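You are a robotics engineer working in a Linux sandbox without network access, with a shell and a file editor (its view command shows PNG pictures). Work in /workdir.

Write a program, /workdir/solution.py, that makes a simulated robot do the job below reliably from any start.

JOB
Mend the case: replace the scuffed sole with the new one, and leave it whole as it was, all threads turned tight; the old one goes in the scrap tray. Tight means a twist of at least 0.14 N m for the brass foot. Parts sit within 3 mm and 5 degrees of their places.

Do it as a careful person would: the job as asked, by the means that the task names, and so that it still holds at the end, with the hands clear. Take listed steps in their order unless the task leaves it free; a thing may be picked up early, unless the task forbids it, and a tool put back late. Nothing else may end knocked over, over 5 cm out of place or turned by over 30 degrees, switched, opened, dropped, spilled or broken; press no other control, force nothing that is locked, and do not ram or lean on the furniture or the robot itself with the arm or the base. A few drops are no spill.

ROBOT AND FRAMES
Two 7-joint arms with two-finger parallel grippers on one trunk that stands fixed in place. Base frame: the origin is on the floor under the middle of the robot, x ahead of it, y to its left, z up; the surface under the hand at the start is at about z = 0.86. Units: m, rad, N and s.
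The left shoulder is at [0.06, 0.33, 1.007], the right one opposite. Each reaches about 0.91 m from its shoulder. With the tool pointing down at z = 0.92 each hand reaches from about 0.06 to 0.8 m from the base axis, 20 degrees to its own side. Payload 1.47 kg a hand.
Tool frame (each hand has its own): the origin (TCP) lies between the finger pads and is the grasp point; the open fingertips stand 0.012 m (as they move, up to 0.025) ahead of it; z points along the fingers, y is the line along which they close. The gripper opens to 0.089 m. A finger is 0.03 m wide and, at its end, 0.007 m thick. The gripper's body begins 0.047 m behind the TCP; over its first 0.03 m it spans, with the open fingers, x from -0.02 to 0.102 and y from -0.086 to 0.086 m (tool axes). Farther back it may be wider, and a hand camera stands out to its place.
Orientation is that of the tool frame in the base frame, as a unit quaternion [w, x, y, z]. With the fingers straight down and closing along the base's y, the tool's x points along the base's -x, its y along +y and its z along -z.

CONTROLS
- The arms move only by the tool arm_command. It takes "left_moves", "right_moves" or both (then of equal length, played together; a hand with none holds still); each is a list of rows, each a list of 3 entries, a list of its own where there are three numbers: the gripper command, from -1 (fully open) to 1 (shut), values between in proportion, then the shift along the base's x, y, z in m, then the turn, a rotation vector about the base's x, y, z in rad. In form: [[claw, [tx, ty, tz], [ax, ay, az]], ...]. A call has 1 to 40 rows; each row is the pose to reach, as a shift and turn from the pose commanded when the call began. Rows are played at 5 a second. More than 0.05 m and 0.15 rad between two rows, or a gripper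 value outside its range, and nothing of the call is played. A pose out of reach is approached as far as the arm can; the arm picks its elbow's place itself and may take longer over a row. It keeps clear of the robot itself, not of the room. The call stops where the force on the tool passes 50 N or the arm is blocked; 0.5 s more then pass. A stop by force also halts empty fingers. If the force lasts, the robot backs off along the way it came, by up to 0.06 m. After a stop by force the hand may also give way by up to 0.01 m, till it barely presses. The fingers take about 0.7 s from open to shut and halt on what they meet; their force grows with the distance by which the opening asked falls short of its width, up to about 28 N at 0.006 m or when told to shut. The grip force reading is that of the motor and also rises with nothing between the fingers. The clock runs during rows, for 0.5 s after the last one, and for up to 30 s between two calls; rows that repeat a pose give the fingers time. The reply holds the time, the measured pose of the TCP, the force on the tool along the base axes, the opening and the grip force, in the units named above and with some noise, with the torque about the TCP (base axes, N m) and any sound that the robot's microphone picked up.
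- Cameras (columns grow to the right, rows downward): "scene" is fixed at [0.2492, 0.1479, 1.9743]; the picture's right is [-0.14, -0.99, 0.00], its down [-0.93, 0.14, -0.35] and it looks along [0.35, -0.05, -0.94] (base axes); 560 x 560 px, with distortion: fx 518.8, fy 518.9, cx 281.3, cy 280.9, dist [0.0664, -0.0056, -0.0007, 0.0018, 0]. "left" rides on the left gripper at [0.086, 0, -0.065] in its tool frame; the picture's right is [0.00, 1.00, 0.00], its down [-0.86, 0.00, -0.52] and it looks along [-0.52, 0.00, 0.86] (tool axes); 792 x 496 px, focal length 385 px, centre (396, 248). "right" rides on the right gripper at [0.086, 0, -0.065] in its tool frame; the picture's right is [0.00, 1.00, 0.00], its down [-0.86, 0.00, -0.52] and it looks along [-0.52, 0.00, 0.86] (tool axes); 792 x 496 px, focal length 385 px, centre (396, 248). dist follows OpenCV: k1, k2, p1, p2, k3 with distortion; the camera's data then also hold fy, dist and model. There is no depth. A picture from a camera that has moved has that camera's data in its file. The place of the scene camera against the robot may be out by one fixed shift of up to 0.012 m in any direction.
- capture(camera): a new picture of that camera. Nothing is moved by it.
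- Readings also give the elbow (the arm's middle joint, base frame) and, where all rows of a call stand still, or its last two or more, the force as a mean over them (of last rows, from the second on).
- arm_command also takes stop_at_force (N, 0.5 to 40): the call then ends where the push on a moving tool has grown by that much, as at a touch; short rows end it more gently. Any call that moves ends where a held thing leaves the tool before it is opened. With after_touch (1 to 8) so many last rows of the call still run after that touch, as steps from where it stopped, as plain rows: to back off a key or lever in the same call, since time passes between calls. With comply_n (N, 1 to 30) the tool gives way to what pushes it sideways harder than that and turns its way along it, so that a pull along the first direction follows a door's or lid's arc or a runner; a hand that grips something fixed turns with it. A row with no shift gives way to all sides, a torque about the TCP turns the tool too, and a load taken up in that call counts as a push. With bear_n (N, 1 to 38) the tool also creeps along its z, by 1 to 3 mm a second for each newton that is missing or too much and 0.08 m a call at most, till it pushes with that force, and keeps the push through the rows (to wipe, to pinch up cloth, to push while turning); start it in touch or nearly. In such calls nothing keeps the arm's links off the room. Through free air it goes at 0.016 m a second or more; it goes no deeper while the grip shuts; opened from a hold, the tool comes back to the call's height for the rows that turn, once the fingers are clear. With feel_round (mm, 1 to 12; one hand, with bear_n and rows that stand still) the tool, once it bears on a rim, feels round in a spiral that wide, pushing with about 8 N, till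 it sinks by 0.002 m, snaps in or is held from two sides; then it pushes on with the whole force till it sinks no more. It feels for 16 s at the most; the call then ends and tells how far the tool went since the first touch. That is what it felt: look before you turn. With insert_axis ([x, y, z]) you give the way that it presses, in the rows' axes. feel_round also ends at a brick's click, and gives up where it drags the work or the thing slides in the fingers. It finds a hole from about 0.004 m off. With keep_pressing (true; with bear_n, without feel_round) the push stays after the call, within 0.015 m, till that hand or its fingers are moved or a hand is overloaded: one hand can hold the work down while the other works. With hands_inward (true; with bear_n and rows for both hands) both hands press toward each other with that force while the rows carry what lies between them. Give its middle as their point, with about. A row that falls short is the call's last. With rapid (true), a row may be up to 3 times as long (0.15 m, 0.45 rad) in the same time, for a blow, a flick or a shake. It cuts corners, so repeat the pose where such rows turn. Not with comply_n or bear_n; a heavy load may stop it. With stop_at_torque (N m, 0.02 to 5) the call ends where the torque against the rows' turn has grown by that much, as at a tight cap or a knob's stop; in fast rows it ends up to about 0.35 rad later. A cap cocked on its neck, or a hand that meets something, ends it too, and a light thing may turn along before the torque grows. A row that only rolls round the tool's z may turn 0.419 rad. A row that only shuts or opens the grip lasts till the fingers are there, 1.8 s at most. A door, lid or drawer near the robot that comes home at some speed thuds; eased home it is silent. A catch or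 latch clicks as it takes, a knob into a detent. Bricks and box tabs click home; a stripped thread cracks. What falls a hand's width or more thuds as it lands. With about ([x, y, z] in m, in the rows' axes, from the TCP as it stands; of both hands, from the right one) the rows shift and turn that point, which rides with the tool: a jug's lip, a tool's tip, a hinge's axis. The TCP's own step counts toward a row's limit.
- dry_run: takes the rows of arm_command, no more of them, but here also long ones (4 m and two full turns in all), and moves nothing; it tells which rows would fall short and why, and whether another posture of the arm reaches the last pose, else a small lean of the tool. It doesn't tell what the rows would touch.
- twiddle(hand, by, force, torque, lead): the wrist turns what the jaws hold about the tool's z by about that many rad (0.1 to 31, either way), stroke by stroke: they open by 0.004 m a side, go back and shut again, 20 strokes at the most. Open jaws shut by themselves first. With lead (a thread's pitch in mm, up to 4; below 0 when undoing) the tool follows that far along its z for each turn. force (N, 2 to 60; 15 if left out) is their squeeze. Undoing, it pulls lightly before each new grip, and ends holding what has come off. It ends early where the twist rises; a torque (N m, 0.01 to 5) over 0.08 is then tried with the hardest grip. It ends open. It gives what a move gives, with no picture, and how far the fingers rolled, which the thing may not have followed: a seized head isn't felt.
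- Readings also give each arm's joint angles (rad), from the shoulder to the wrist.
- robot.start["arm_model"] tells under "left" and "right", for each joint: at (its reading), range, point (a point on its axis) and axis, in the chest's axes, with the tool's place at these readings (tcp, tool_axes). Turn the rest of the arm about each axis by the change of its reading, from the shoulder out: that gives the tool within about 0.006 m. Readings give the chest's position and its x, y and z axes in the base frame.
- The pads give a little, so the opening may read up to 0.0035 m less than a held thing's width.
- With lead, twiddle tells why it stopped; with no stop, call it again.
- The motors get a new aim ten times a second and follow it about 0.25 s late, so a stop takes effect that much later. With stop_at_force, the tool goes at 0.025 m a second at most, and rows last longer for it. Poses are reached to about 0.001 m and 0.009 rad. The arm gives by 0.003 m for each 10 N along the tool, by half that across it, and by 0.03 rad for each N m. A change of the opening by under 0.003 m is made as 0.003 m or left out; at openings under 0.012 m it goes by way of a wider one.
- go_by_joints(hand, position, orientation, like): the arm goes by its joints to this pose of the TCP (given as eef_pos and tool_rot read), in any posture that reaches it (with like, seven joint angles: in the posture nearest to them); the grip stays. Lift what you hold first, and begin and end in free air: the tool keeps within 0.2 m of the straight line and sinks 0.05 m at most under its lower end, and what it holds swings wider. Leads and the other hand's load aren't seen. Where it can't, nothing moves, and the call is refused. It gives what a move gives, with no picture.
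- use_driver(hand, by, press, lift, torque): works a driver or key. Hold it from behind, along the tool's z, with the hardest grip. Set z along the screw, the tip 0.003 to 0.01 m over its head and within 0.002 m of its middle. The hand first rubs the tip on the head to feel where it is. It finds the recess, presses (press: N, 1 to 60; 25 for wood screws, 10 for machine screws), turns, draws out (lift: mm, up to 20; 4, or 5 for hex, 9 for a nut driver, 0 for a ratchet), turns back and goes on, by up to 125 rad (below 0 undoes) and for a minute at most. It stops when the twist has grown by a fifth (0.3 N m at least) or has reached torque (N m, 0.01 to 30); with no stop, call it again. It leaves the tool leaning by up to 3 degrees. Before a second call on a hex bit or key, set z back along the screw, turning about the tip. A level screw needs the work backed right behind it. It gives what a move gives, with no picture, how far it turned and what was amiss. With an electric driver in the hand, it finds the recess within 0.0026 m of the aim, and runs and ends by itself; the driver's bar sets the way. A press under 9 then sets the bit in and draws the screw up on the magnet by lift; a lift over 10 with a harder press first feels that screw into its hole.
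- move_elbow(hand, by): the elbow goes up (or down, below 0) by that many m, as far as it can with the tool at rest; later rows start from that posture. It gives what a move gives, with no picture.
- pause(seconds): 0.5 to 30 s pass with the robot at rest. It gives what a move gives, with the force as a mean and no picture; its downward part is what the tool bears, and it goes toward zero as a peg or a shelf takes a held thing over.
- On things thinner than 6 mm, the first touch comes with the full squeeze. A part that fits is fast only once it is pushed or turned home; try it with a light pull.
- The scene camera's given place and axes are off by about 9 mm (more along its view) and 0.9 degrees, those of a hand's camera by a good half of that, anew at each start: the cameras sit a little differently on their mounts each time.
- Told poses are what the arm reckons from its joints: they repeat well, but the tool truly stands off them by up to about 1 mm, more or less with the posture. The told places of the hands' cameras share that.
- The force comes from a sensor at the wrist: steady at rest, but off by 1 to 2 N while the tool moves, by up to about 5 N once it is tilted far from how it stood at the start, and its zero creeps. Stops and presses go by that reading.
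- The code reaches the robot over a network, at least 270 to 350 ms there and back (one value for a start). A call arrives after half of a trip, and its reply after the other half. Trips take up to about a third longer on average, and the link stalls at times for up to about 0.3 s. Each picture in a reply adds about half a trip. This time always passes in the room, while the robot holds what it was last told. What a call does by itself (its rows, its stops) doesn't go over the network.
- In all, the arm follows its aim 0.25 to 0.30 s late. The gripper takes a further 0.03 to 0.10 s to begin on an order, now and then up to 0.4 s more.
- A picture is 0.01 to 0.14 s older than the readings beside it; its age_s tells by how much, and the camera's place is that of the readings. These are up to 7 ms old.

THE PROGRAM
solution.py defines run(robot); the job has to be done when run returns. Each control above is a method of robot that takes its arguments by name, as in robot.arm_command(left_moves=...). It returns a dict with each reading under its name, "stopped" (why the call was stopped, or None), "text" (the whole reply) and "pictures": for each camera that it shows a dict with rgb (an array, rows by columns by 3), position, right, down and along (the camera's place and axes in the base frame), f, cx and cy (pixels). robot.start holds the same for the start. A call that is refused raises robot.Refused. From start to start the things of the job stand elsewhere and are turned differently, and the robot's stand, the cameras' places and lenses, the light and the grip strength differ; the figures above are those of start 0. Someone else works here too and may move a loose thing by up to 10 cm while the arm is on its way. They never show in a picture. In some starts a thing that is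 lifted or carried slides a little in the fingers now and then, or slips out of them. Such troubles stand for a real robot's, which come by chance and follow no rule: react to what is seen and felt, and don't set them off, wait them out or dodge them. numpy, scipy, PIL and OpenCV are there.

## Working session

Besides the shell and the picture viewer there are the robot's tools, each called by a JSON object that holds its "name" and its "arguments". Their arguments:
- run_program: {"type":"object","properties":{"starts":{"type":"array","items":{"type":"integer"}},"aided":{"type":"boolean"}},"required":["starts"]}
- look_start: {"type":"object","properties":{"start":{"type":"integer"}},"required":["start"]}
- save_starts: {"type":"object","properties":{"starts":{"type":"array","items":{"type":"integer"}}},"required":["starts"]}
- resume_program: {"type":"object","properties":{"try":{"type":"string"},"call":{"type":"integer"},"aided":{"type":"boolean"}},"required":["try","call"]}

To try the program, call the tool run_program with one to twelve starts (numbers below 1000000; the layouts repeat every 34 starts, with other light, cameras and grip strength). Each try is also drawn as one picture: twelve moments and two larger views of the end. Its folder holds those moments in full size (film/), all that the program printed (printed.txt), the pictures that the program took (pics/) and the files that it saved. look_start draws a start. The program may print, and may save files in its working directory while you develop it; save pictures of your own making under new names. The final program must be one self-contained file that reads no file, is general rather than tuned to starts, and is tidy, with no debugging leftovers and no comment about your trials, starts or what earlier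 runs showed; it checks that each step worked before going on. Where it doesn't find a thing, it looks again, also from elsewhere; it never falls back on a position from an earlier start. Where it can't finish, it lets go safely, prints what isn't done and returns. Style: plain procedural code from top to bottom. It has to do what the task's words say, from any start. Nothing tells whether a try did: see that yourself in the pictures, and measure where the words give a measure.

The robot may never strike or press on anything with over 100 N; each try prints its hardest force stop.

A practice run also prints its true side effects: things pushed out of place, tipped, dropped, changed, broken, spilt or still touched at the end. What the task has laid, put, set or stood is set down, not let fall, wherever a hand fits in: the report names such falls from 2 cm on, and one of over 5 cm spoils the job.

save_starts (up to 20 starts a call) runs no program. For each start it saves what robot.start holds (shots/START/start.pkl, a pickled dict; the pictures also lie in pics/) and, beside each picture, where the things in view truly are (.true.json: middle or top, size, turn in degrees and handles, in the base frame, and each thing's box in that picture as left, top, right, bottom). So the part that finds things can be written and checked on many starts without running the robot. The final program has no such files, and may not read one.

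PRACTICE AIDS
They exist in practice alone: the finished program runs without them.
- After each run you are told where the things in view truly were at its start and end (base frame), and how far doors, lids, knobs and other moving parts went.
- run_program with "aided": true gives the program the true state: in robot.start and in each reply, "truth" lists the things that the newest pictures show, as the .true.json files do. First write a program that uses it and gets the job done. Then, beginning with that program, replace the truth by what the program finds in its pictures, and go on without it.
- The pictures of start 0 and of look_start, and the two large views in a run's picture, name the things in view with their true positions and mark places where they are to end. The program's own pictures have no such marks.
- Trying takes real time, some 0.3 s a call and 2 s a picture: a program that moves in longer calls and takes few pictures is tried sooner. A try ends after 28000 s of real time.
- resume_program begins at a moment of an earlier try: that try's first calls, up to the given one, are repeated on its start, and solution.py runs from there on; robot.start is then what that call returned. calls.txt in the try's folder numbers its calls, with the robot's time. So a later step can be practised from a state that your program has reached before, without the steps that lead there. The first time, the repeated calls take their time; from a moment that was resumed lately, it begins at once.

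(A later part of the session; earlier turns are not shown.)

View /workdir/pics/m0.png

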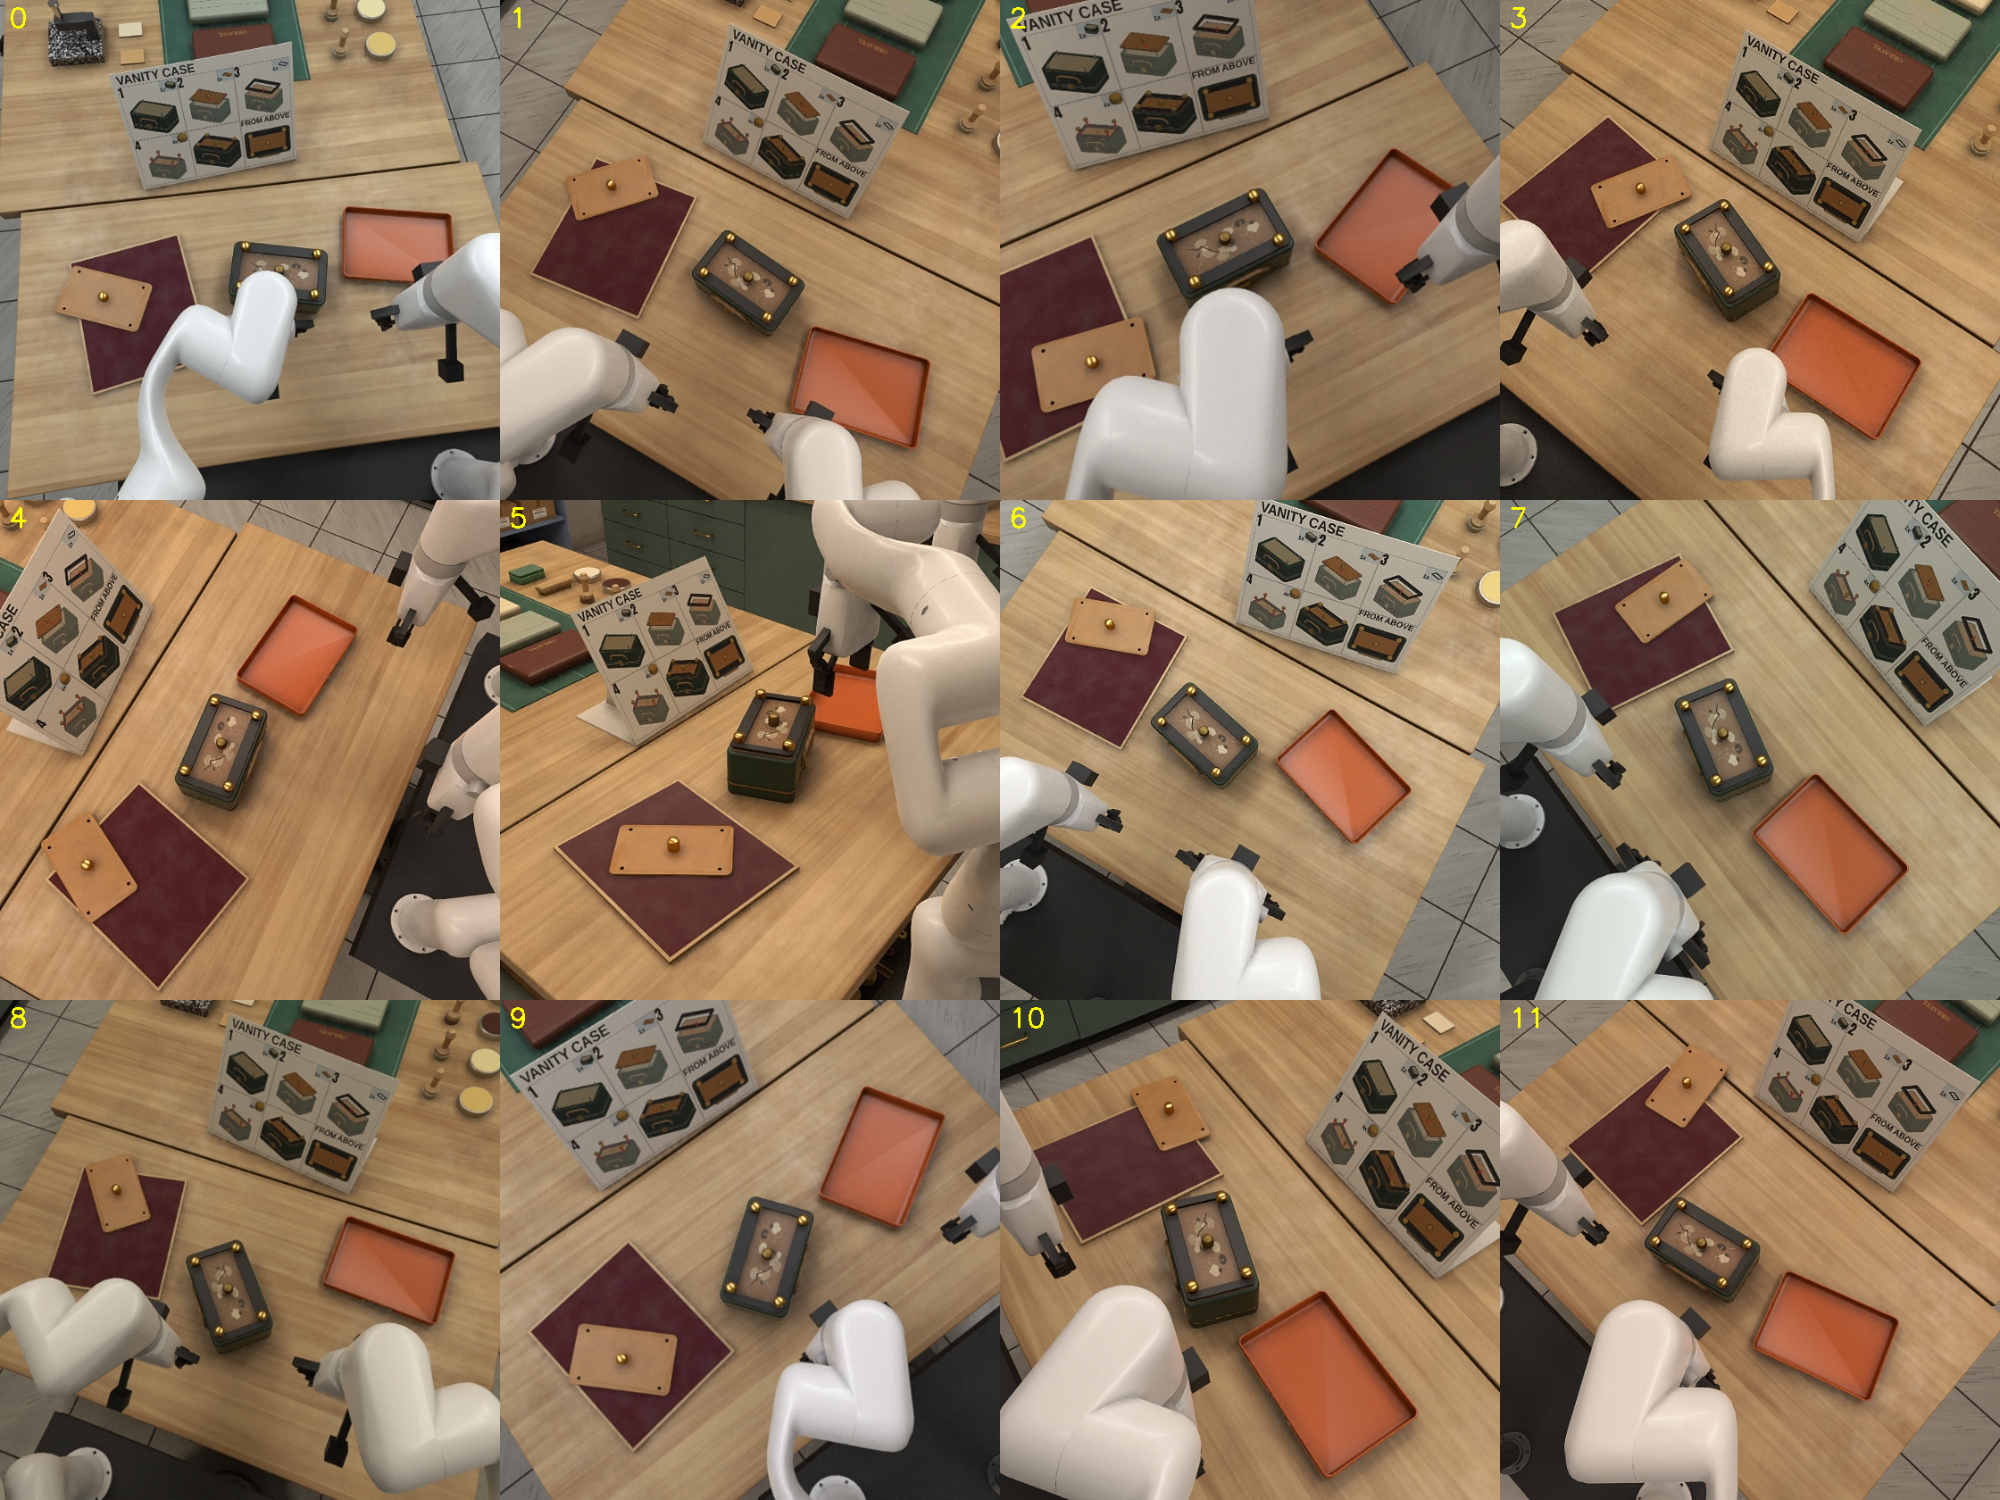

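View /workdir/pics/m1.png

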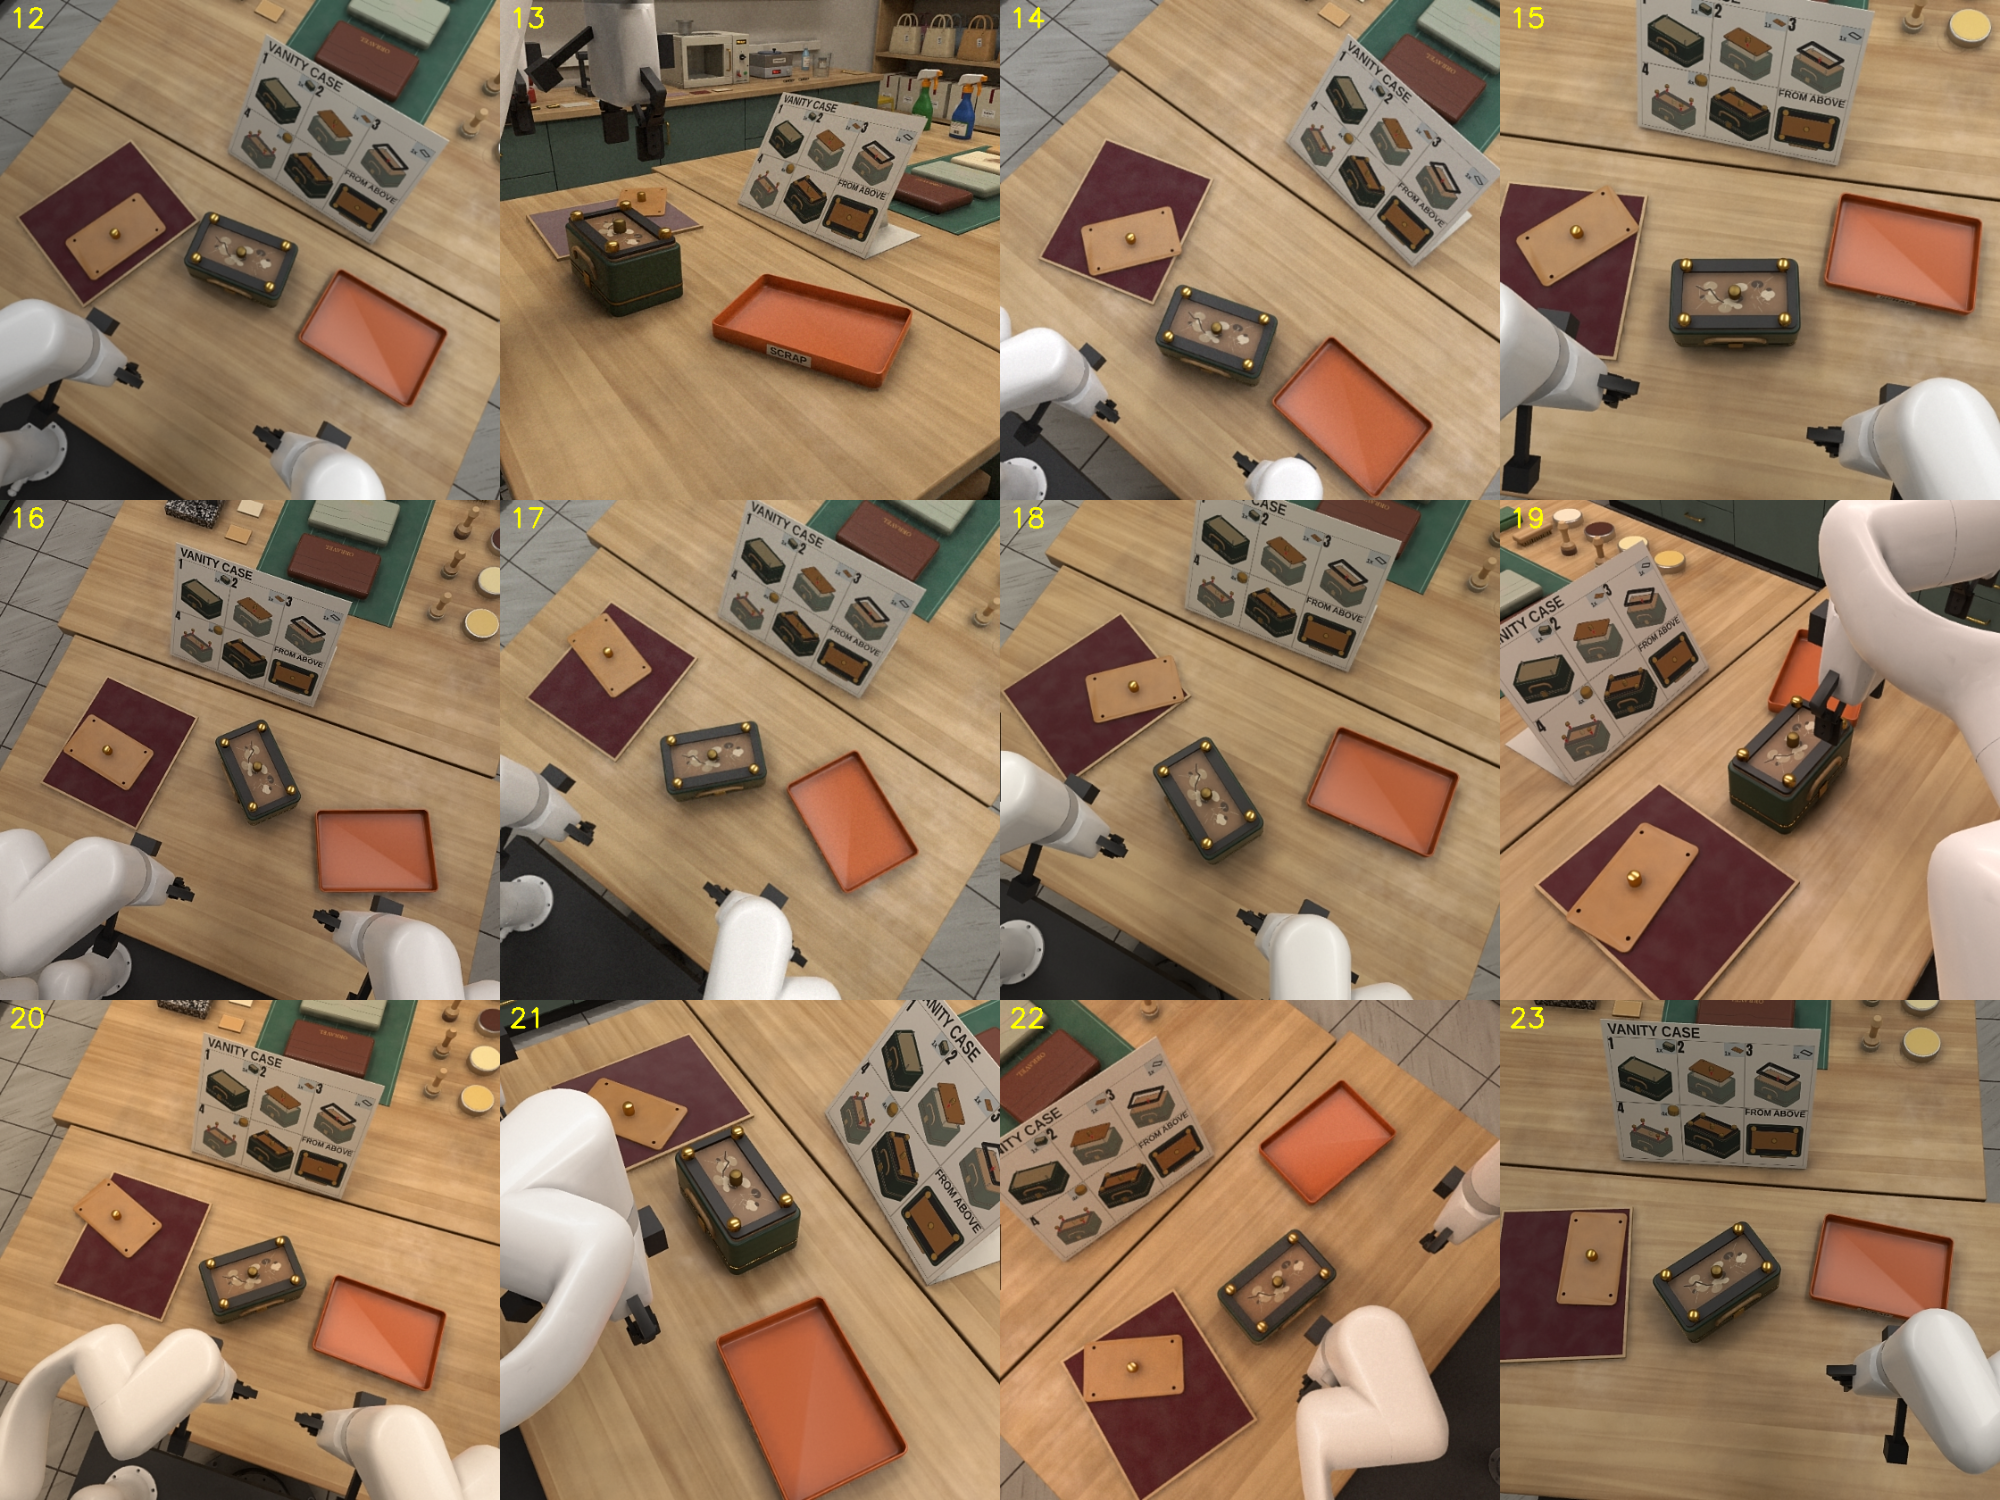

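View /workdir/pics/m2.png

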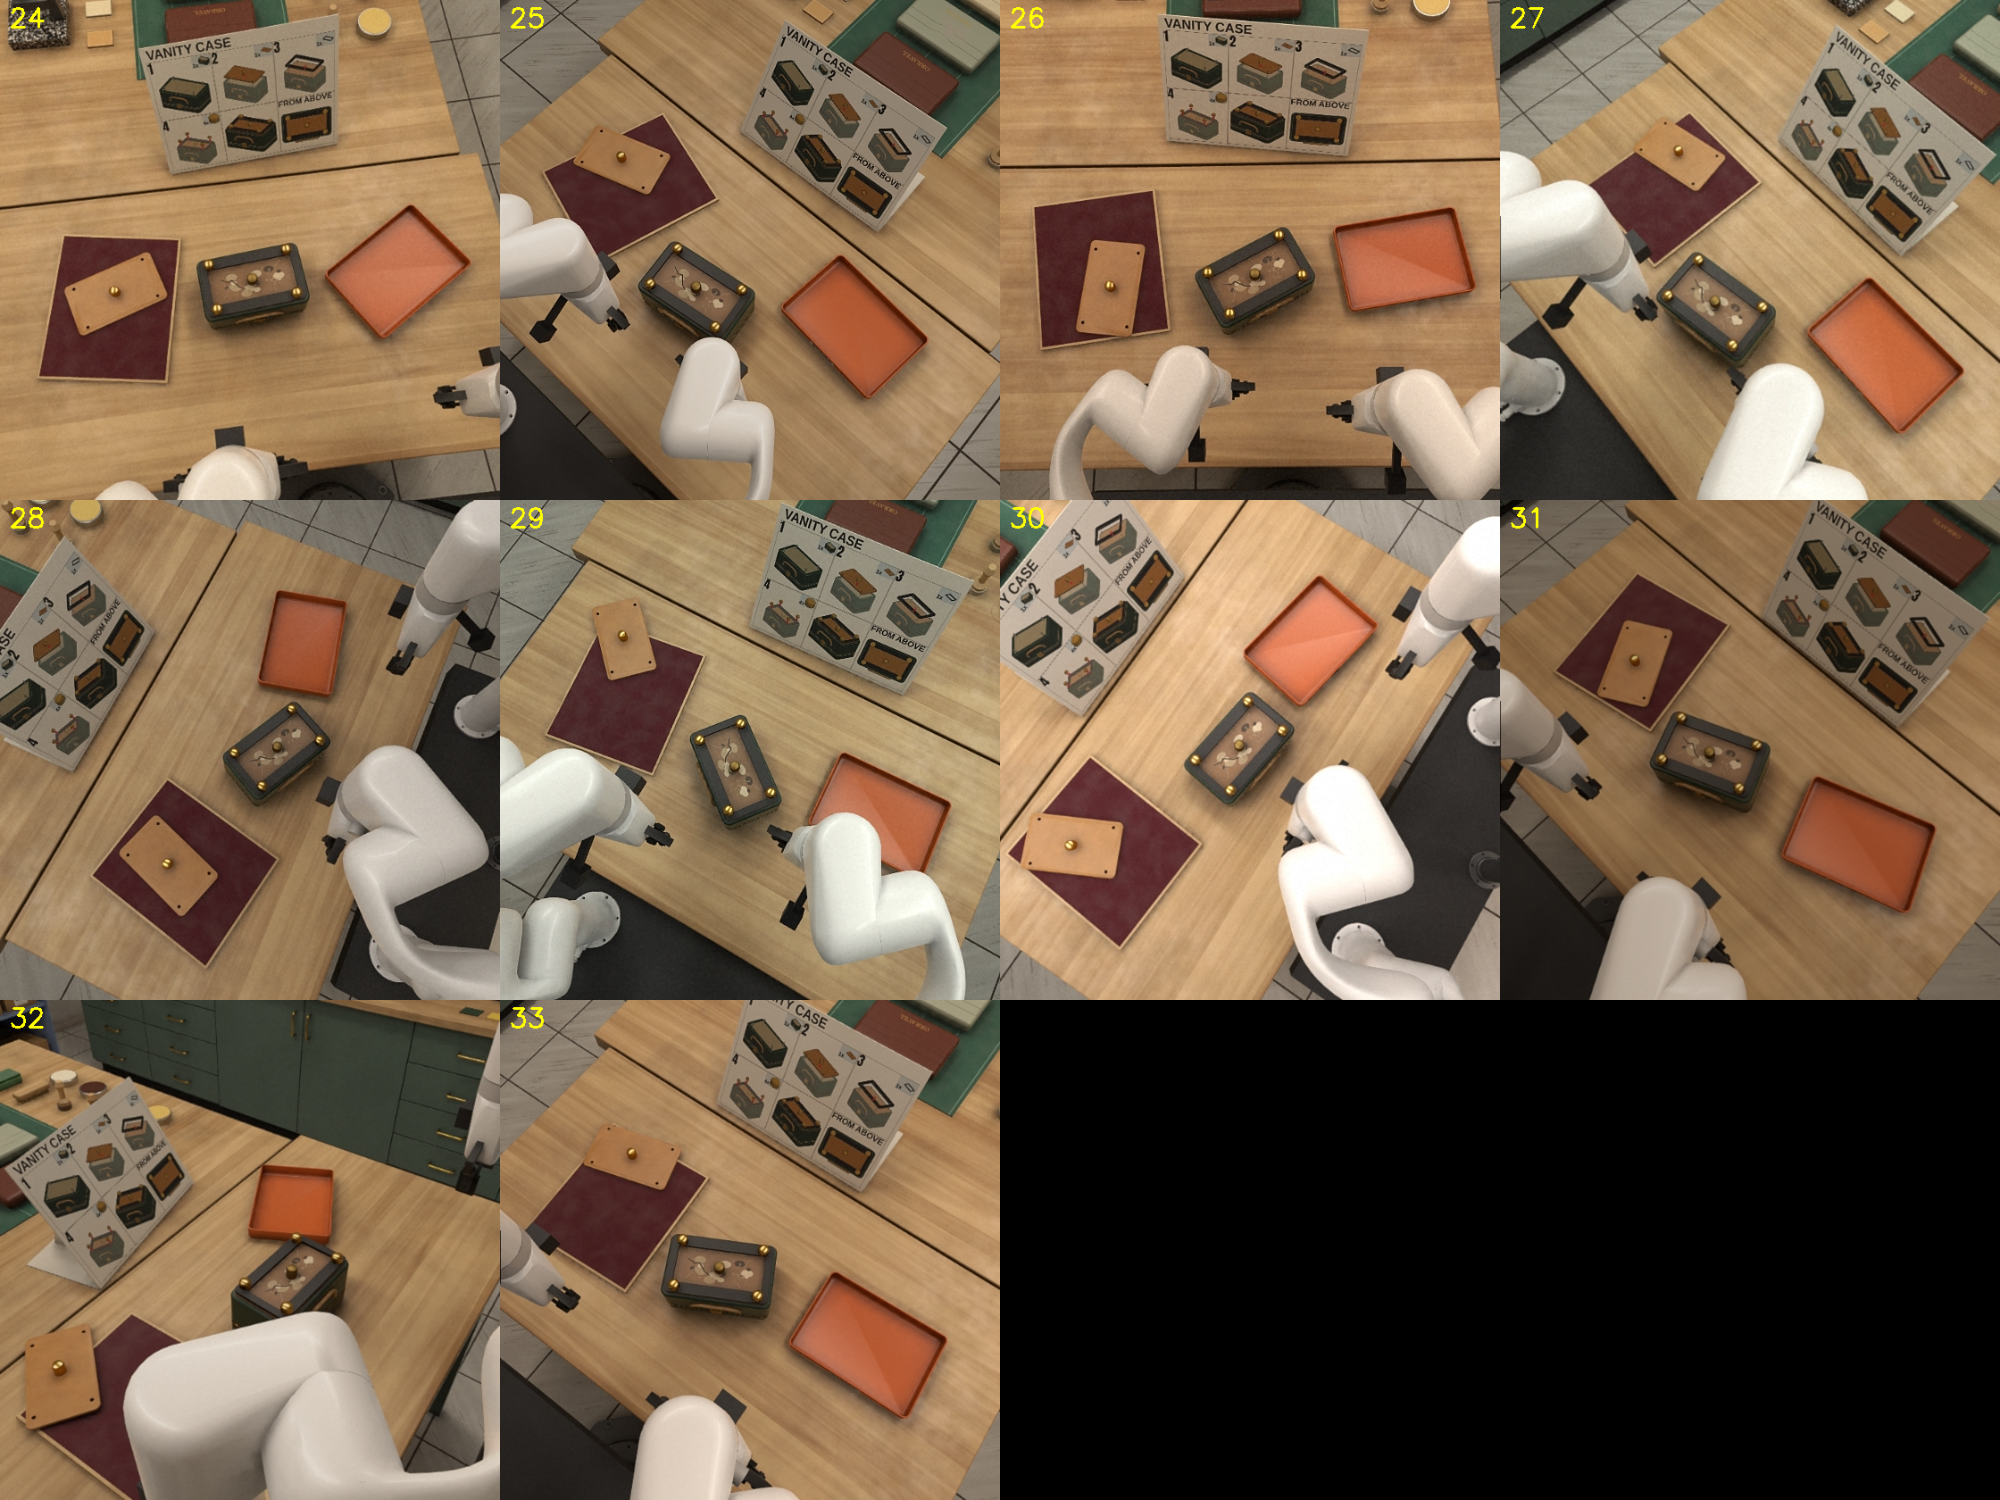

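```bash
cd /workdir; python3 -c "
import json,pickle,numpy as np
for s in range(34):
    T={}
    for c in ['scene','left','right']:
        for x in json.load(open(f'shots/{s}/pics/000_{c}.true.json'))['things']:
            T.setdefault(x['name'],x)
    def f(n):
        x=T.get(n)
        if x is None: return ' '*22
        c=x.get('centre',x.get('top')); return '%6.3f %6.3f %5.3f %5.0f'%(*c,x['yaw'])
    print('%2d'%s,'|',f('guard rim'),'|',f('new sole'),'|',f('repair board'),'|',f('scrap tray'), set(T)-{'guard rim','new sole','repair board','scrap tray','brass foot','scuffed sole','green vanity case'})
"
python3 -c "
import cv2,numpy as np,pickle
d=pickle.load(open('shots/13/start.pkl','rb'))
print(d.keys())
im=d['scene']['rgb'][:,:,::-1] if 'scene' in d else d['pictures']['scene']['rgb'][:,:,::-1]
a=cv2.resize(im[200:370,50:250],None,fx=4,fy=4,interpolation=cv2.INTER_CUBIC)
d=pickle.load(open('shots/2/start.pkl','rb'))
im=d['scene']['rgb'][:,:,::-1] if 'scene' in d else d['pictures']['scene']['rgb'][:,:,::-1]
b=cv2.resize(im[0:227,0:320],None,fx=3,fy=3,interpolation=cv2.INTER_CUBIC)[:680]
cv2.imwrite('pics/z.png',np.hstack([a,b]))
"
```

```text
 0 |  0.549  0.033 0.968  -104 |  0.565  0.451 0.882  -112 |  0.529  0.373 0.864   -81 |  0.605 -0.282 0.863  -102 set()
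 1 |  0.584  0.033 0.968   -97 |  0.648  0.447 0.882   138 |                        |  0.509 -0.286 0.863   -78 set()
 2 |  0.610  0.074 0.968   -89 |  0.534  0.379 0.882  -100 |                        |  0.525 -0.243 0.863   -65 set()
 3 |  0.638  0.179 0.968  -110 |  0.669  0.453 0.882   -28 |                        |  0.606 -0.136 0.863   -87 set()
 4 |  0.613  0.215 0.968   -84 |  0.758  0.554 0.882   -27 |                        |  0.576 -0.098 0.863   -95 set()
 5 |  0.567  0.043 0.968   -66 |  0.546  0.353 0.882  -142 |  0.536  0.361 0.864   -97 |  0.568 -0.263 0.863   -72 set()
 6 |  0.590  0.096 0.968  -102 |  0.718  0.452 0.882   110 |                        |  0.677 -0.223 0.863  -108 set()
 7 |  0.536  0.141 0.968  -105 |  0.639  0.503 0.882   180 |                        |  0.565 -0.165 0.863   -86 set()
 8 |  0.525  0.147 0.968  -140 |  0.699  0.522 0.882  -140 |                        |  0.728 -0.180 0.863   -92 set()
 9 |  0.550  0.146 0.968   -53 |  0.569  0.498 0.882  -134 |                        |  0.588 -0.192 0.863   -60 set()
10 |  0.581  0.155 0.968  -107 |  0.713  0.556 0.882   -98 |                        |  0.633 -0.136 0.863   -91 set()
11 |  0.515 -0.021 0.968   -78 |  0.792  0.320 0.882  -169 |                        |  0.569 -0.337 0.863   -71 set()
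12 |  0.638  0.142 0.968   -81 |  0.548  0.431 0.882   -21 |                        |  0.649 -0.186 0.863   -91 set()
13 |  0.456  0.215 0.968   -90 |  0.661  0.574 0.882  -120 |  0.555  0.505 0.864   -93 |  0.633 -0.110 0.863   -64 set()
14 |  0.550  0.182 0.968   -70 |  0.601  0.478 0.882   -36 |                        |  0.603 -0.123 0.863   -94 set()
15 |  0.576  0.022 0.968   -81 |  0.679  0.344 0.882   -46 |                        |  0.732 -0.271 0.863   -94 set()
16 |  0.620  0.138 0.968  -136 |  0.547  0.520 0.882  -101 |                        |  0.550 -0.186 0.863   -69 set()
17 |  0.578  0.145 0.968   -43 |  0.647  0.533 0.882  -105 |                        |  0.662 -0.177 0.863  -116 set()
18 |  0.515  0.089 0.968  -120 |  0.668  0.374 0.882   -46 |                        |  0.710 -0.214 0.863   -86 set()
19 |  0.518  0.012 0.968   -90 |  0.595  0.343 0.882    99 |                        |  0.621 -0.273 0.863   -70 set()
20 |  0.588  0.203 0.968   -54 |  0.655  0.580 0.882    66 |                        |  0.571 -0.112 0.863   -93 set()
21 |  0.633  0.096 0.968   -92 |  0.569  0.415 0.882   124 |                        |  0.556 -0.246 0.863   -97 set()
22 |  0.522  0.070 0.968   -98 |  0.636  0.389 0.882    46 |                        |  0.666 -0.278 0.863   -97 set()
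23 |  0.575  0.140 0.968   -50 |  0.620  0.411 0.882  -177 |  0.566  0.468 0.864   -83 |  0.644 -0.188 0.863   -98 set()
24 |  0.644  0.180 0.968   -85 |  0.680  0.486 0.882   -72 |                        |  0.652 -0.146 0.863   -58 set()
25 |  0.536  0.122 0.968   -82 |  0.672  0.509 0.882   108 |                        |  0.724 -0.162 0.863   -96 set()
26 |  0.588  0.098 0.968   -62 |  0.588  0.412 0.882    -6 |                        |  0.642 -0.221 0.863   -81 set()
27 |  0.460  0.141 0.968   -80 |  0.658  0.516 0.882   -78 |                        |  0.661 -0.151 0.863   -92 set()
28 |  0.508  0.051 0.968  -116 |  0.626  0.378 0.882   -17 |  0.588  0.367 0.864  -101 |  0.570 -0.264 0.863   -76 set()
29 |  0.501  0.187 0.968  -128 |  0.675  0.604 0.882  -135 |                        |  0.581 -0.138 0.863   -88 set()
30 |  0.537  0.105 0.968   -98 |  0.733  0.475 0.882    26 |                        |  0.548 -0.210 0.863  -100 set()
31 |  0.580  0.036 0.968   -68 |  0.637  0.350 0.882  -151 |                        |  0.674 -0.294 0.863   -70 set()
32 |  0.576  0.095 0.968   -93 |  0.830  0.462 0.882   144 |                        |  0.757 -0.202 0.863   -62 set()
33 |  0.584 -0.007 0.968   -62 |  0.710  0.350 0.882   -74 |  0.600  0.299 0.864   -86 |  0.656 -0.327 0.863   -87 set()
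dict_keys(['stopped', 'text', 'clock', 'left_eef_pos', 'left_tool_rot', 'left_ft_force', 'left_torque', 'left_finger_gap', 'left_grasp_force', 'left_joint angles', 'left_elbow', 'right_eef_pos', 'right_tool_rot', 'right_ft_force', 'right_torque', 'right_finger_gap', 'right_grasp_force', 'right_joint angles', 'right_elbow', 'chest position', 'chest axes', 'pictures', 'arm_model'])
```

View /workdir/pics/z.png

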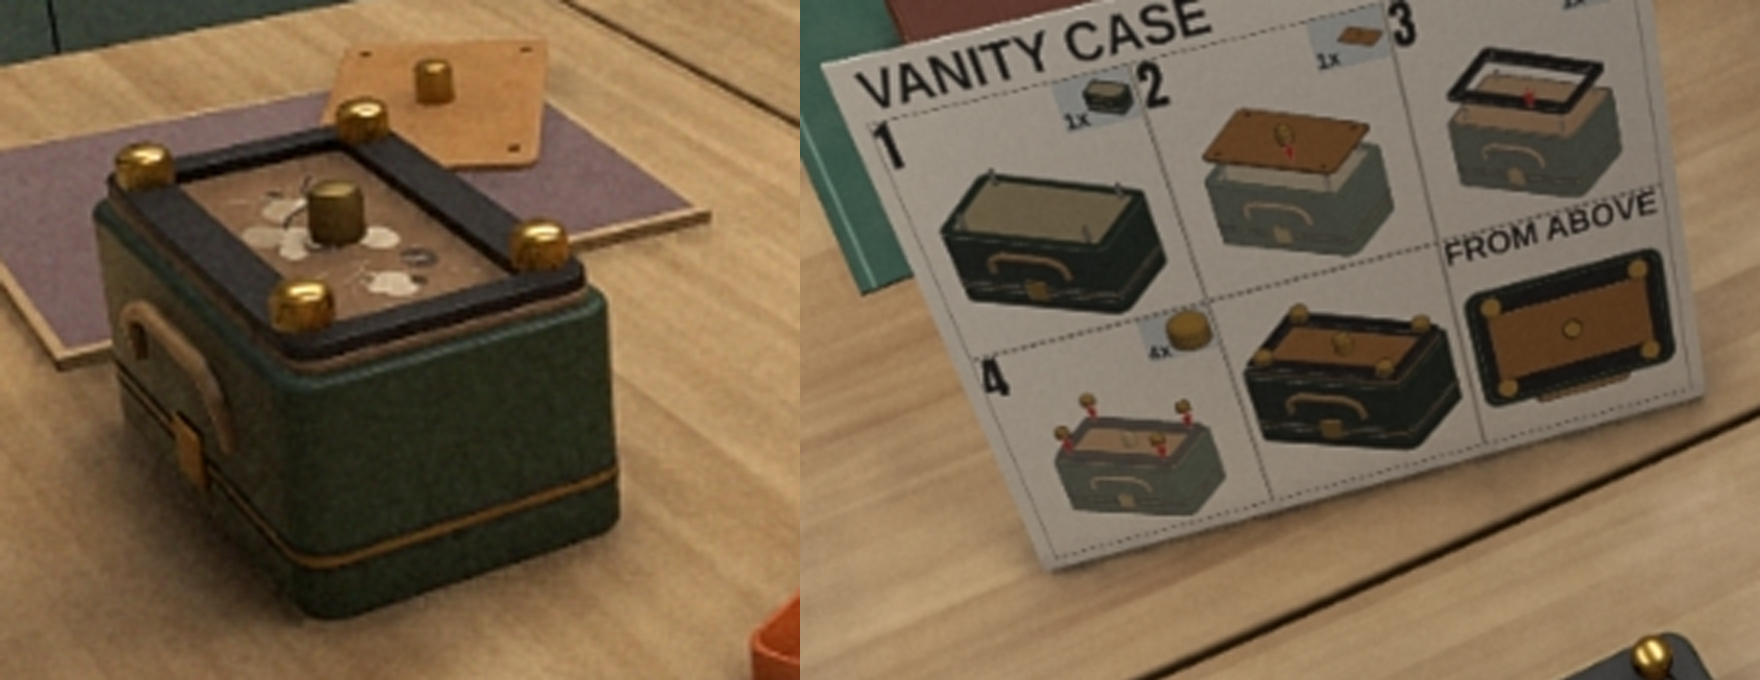

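```bash
cd /workdir; cat > kin.py <<'E'
import pickle,json,numpy as np
from scipy.spatial.transform import Rotation as Rot
d=pickle.load(open('shots/0/start.pkl','rb'))
M=d['arm_model']
def fk(side,q):
    m=M[side]; R=np.eye(3); p=np.zeros(3)
    for i in range(7):
        Ri=Rot.from_rotvec(np.array(m['axis'][i])/np.linalg.norm(m['axis'][i])*(q[i]-m['at'][i])).as_matrix()
        c=np.array(m['point'][i])
        p=p+R@(c-Ri@c); R=R@Ri
    return R@np.array(m['tcp'])+p+[0,0,1.007], R@np.array(m['tool_axes']).T
if __name__=='__main__':
    for s in ['left','right']:
        P=np.array(M[s]['point']); 
        print(np.linalg.norm(P[3]-P[1]),np.linalg.norm(P[4]-P[3]),P[6]-P[5],np.array(M[s]['tcp'])-P[5])
        print(fk(s,[0]*7))
    L=0.2977+0.3512
    def reach(z): return np.sqrt(L*L-(z+0.2468-1.007)**2)+0.076
    for z in [.88,.9,.95,.98,1.0,1.02,1.05,1.1,1.15,1.2]: print(z,reach(z))
    for s in range(34):
        T=[];
        for c in ['scene','left','right']:
            for x in json.load(open(f'shots/{s}/pics/000_{c}.true.json'))['things']:
                if x['name']=='guard rim': g=x
                if x['name']=='new sole': n=x
                if x['name']=='scrap tray': t=x
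        a=np.radians(g['yaw']);c=np.array(g['centre'][:2]);u=np.array([np.cos(a),np.sin(a)]);v=np.array([-u[1],u[0]])
        f=lambda p:'%.3f/%.3f'%(np.linalg.norm(p-[.06,.33]),np.linalg.norm(p-[.06,-.33]))
        print(s,'ctr',f(c),' feet',[f(c+i*.082*u+j*.0475*v) for i in(-1,1) for j in(-1,1)],'new',f(np.array(n['centre'][:2]))[:5],'tray',f(np.array(t.get('top',t.get('centre'))[:2])))
E
python3 kin.py
```

```text
0.29764544343900173 0.35112496351014405 [ 0.061  -0.0453 -0.097 ] [ 0.0609 -0.0453 -0.2468]
(array([-0.04113621,  0.33012794,  1.88918607]), array([[-1.00000025e+00,  6.70713781e-05, -1.28445038e-04],
       [-6.72426732e-05, -1.00000025e+00,  8.83401931e-05],
       [-1.28199110e-04,  8.81088175e-05,  1.00000015e+00]]))
0.29763701046744845 0.35116477613792646 [ 0.0595  0.0474 -0.0969] [ 0.0596  0.0474 -0.2467]
(array([-0.04100149, -0.32997158,  1.88923217]), array([[-1.00000030e+00,  3.54930652e-06,  8.08389918e-06],
       [-3.36978917e-06, -1.00000017e+00, -6.04697562e-05],
       [ 7.93369611e-06, -6.07697815e-05,  1.00000022e+00]]))
0.88 0.7137453802263094
0.9 0.709661715744292
0.95 0.6965216918045654
0.98 0.6865400642054541
1.0 0.6789653140936052
1.02 0.6706218714443658
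1.05 0.6565920857193973
1.1 0.6288174834427723
1.15 0.5947746813405604
1.2 0.5531238518456189
0 ctr 0.572/0.609  feet ['0.507/0.648', '0.600/0.703', '0.559/0.516', '0.645/0.583'] new 0.519 tray 0.819/0.547
1 ctr 0.602/0.637  feet ['0.530/0.663', '0.622/0.728', '0.597/0.548', '0.680/0.625'] new 0.600 tray 0.762/0.451
2 ctr 0.607/0.682  feet ['0.531/0.697', '0.621/0.770', '0.607/0.598', '0.687/0.680'] new 0.477 tray 0.738/0.473
3 ctr 0.597/0.770  feet ['0.564/0.823', '0.657/0.865', '0.548/0.675', '0.643/0.725'] new 0.621 tray 0.718/0.579
4 ctr 0.565/0.776  feet ['0.499/0.796', '0.592/0.865', '0.552/0.689', '0.638/0.768'] new 0.733 tray 0.670/0.566
5 ctr 0.583/0.629  feet ['0.489/0.607', '0.552/0.697', '0.626/0.570', '0.677/0.664'] new 0.487 tray 0.781/0.512
6 ctr 0.579/0.680  feet ['0.521/0.719', '0.616/0.774', '0.557/0.587', '0.647/0.653'] new 0.669 tray 0.829/0.626
7 ctr 0.512/0.670  feet ['0.462/0.721', '0.557/0.764', '0.482/0.575', '0.574/0.628'] new 0.604 tray 0.707/0.531
8 ctr 0.500/0.666  feet ['0.506/0.753', '0.583/0.745', '0.422/0.592', '0.511/0.581'] new 0.667 tray 0.840/0.685
9 ctr 0.523/0.683  feet ['0.429/0.652', '0.487/0.744', '0.573/0.630', '0.618/0.725'] new 0.536 tray 0.742/0.546
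10 ctr 0.550/0.712  feet ['0.506/0.763', '0.601/0.807', '0.511/0.617', '0.605/0.670'] new 0.691 tray 0.739/0.605
11 ctr 0.575/0.550  feet ['0.482/0.545', '0.550/0.628', '0.613/0.479', '0.668/0.571'] new 0.732 tray 0.839/0.509
12 ctr 0.608/0.746  feet ['0.531/0.752', '0.620/0.830', '0.610/0.666', '0.689/0.752'] new 0.498 tray 0.783/0.606
13 ctr 0.412/0.674  feet ['0.350/0.717', '0.445/0.768', '0.400/0.580', '0.485/0.641'] new 0.649 tray 0.722/0.614
14 ctr 0.512/0.709  feet ['0.426/0.709', '0.510/0.789', '0.531/0.632', '0.600/0.721'] new 0.561 tray 0.707/0.581
15 ctr 0.601/0.625  feet ['0.513/0.624', '0.592/0.705', '0.624/0.549', '0.691/0.640'] new 0.619 tray 0.902/0.675
16 ctr 0.592/0.730  feet ['0.595/0.810', '0.674/0.816', '0.515/0.646', '0.604/0.654'] new 0.523 tray 0.712/0.511
17 ctr 0.550/0.703  feet ['0.456/0.654', '0.499/0.749', '0.611/0.667', '0.644/0.761'] new 0.621 tray 0.787/0.621
18 ctr 0.515/0.619  feet ['0.478/0.686', '0.571/0.711', '0.471/0.527', '0.566/0.559'] new 0.610 tray 0.848/0.660
19 ctr 0.558/0.572  feet ['0.474/0.590', '0.558/0.660', '0.573/0.486', '0.645/0.568'] new 0.535 tray 0.824/0.564
20 ctr 0.543/0.750  feet ['0.450/0.722', '0.519/0.814', '0.582/0.694', '0.636/0.789'] new 0.645 tray 0.676/0.556
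21 ctr 0.619/0.714  feet ['0.549/0.734', '0.642/0.803', '0.610/0.627', '0.694/0.706'] new 0.516 tray 0.760/0.503
22 ctr 0.530/0.611  feet ['0.460/0.648', '0.552/0.704', '0.524/0.518', '0.607/0.587'] new 0.579 tray 0.858/0.608
23 ctr 0.549/0.697  feet ['0.454/0.659', '0.508/0.752', '0.602/0.651', '0.644/0.746'] new 0.566 tray 0.781/0.601
24 ctr 0.603/0.775  feet ['0.534/0.791', '0.627/0.863', '0.593/0.690', '0.678/0.771'] new 0.639 tray 0.760/0.620
25 ctr 0.519/0.656  feet ['0.438/0.672', '0.526/0.744', '0.531/0.571', '0.605/0.654'] new 0.638 tray 0.826/0.685
26 ctr 0.577/0.680  feet ['0.483/0.655', '0.549/0.745', '0.618/0.621', '0.671/0.716'] new 0.534 tray 0.801/0.592
27 ctr 0.442/0.618  feet ['0.358/0.641', '0.444/0.708', '0.461/0.530', '0.530/0.609'] new 0.626 tray 0.770/0.627
28 ctr 0.528/0.588  feet ['0.478/0.649', '0.573/0.682', '0.497/0.494', '0.588/0.537'] new 0.568 tray 0.783/0.514
29 ctr 0.464/0.680  feet ['0.457/0.761', '0.540/0.765', '0.396/0.597', '0.489/0.602'] new 0.673 tray 0.700/0.555
30 ctr 0.527/0.646  feet ['0.462/0.684', '0.556/0.739', '0.515/0.552', '0.601/0.619'] new 0.688 tray 0.728/0.503
31 ctr 0.597/0.636  feet ['0.504/0.615', '0.570/0.704', '0.638/0.575', '0.691/0.670'] new 0.577 tray 0.875/0.615
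32 ctr 0.567/0.668  feet ['0.496/0.695', '0.589/0.759', '0.561/0.579', '0.644/0.655'] new 0.781 tray 0.877/0.709
33 ctr 0.623/0.616  feet ['0.528/0.580', '0.580/0.673', '0.676/0.568', '0.718/0.663'] new 0.650 tray 0.887/0.596
```

{"name": "save_starts", "arguments": {"starts": [34,55,66,68,89,100]}}

```text
shots/34: start.pkl, pics/000_scene.true.json, pics/000_right.true.json, pics/000_left.true.json
shots/55: start.pkl, pics/000_scene.true.json, pics/000_right.true.json, pics/000_left.true.json
shots/66: start.pkl, pics/000_scene.true.json, pics/000_right.true.json, pics/000_left.true.json
shots/68: start.pkl, pics/000_scene.true.json, pics/000_right.true.json, pics/000_left.true.json
shots/89: start.pkl, pics/000_scene.true.json, pics/000_right.true.json, pics/000_left.true.json
shots/100: start.pkl, pics/000_scene.true.json, pics/000_right.true.json, pics/000_left.true.json
```

```bash
cd /workdir; python3 -c "
import json,pickle,numpy as np
for s in [0,34,68,21,55,89,32,66,100]:
    T={}
    for c in ['scene','left','right']:
        for x in json.load(open(f'shots/{s}/pics/000_{c}.true.json'))['things']:
            T.setdefault(x['name'],x)
    def f(n):
        x=T.get(n)
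        if x is None: return ' '*22
        c=x.get('centre',x.get('top')); return '%6.3f %6.3f %5.3f %5.0f'%(*c,x['yaw'])
    d=pickle.load(open(f'shots/{s}/start.pkl','rb'))
    print('%3d'%s,'|',f('guard rim'),'|',f('new sole'),'|',f('repair board'),'|',f('scrap tray'), d['left_eef_pos'], d['pictures']['scene']['position'], d['pictures']['left']['f'])
"
python3 -c "
import cv2,numpy as np,pickle
ims=[]
for s in [3,8,13,21,27,32]:
    d=pickle.load(open(f'shots/{s}/start.pkl','rb'))
    ims.append(np.hstack([d['pictures'][c]['rgb'][:,:,::-1] for c in ['right','left']]))
cv2.imwrite('pics/z.png',np.vstack(ims[:3]))
"
```

```text
  0 |  0.549  0.033 0.968  -104 |  0.565  0.451 0.882  -112 |  0.529  0.373 0.864   -81 |  0.605 -0.282 0.863  -102 [0.3766, 0.1067, 1.1534] [0.2492 0.1479 1.9743] 384.8
 34 |  0.549  0.033 0.968  -104 |  0.565  0.451 0.882  -112 |  0.529  0.373 0.864   -81 |  0.605 -0.282 0.863  -102 [0.3773, 0.1053, 1.157] [0.3283 0.8579 1.5789] 384.8
 68 |  0.549  0.033 0.968  -104 |  0.565  0.451 0.882  -112 |  0.529  0.373 0.864   -81 |  0.605 -0.282 0.863  -102 [0.3772, 0.1085, 1.1708] [ 0.3416 -0.2122  1.9637] 384.8
 21 |  0.633  0.096 0.968   -92 |  0.569  0.415 0.882   124 |                        |  0.556 -0.246 0.863   -97 [0.337, 0.1992, 1.1828] [ 0.334  -0.4423  1.7934] 384.8
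 55 |  0.633  0.096 0.968   -92 |  0.569  0.415 0.882   124 |                        |  0.556 -0.246 0.863   -97 [0.343, 0.1896, 1.2136] [ 0.2073 -0.5967  1.5792] 384.8
 89 |  0.633  0.096 0.968   -92 |  0.569  0.415 0.882   124 |                        |  0.556 -0.246 0.863   -97 [0.3575, 0.1598, 1.2456] [0.3868 0.1378 1.9691] 384.8
 32 |  0.576  0.095 0.968   -93 |  0.830  0.462 0.882   144 |                        |  0.757 -0.202 0.863   -62 [0.339, 0.6173, 1.1598] [0.1925 0.7504 1.7189] 384.8
 66 |  0.576  0.095 0.968   -93 |  0.830  0.462 0.882   144 |                        |  0.757 -0.203 0.863   -62 [0.3425, 0.1904, 1.2271] [1.5000e-03 1.0506e+00 1.7215e+00] 384.8
100 |  0.576  0.095 0.968   -93 |  0.830  0.462 0.882   144 |                        |  0.757 -0.203 0.863   -62 [0.3608, 0.1526, 1.1918] [0.0781 0.732  1.5338] 384.8
```

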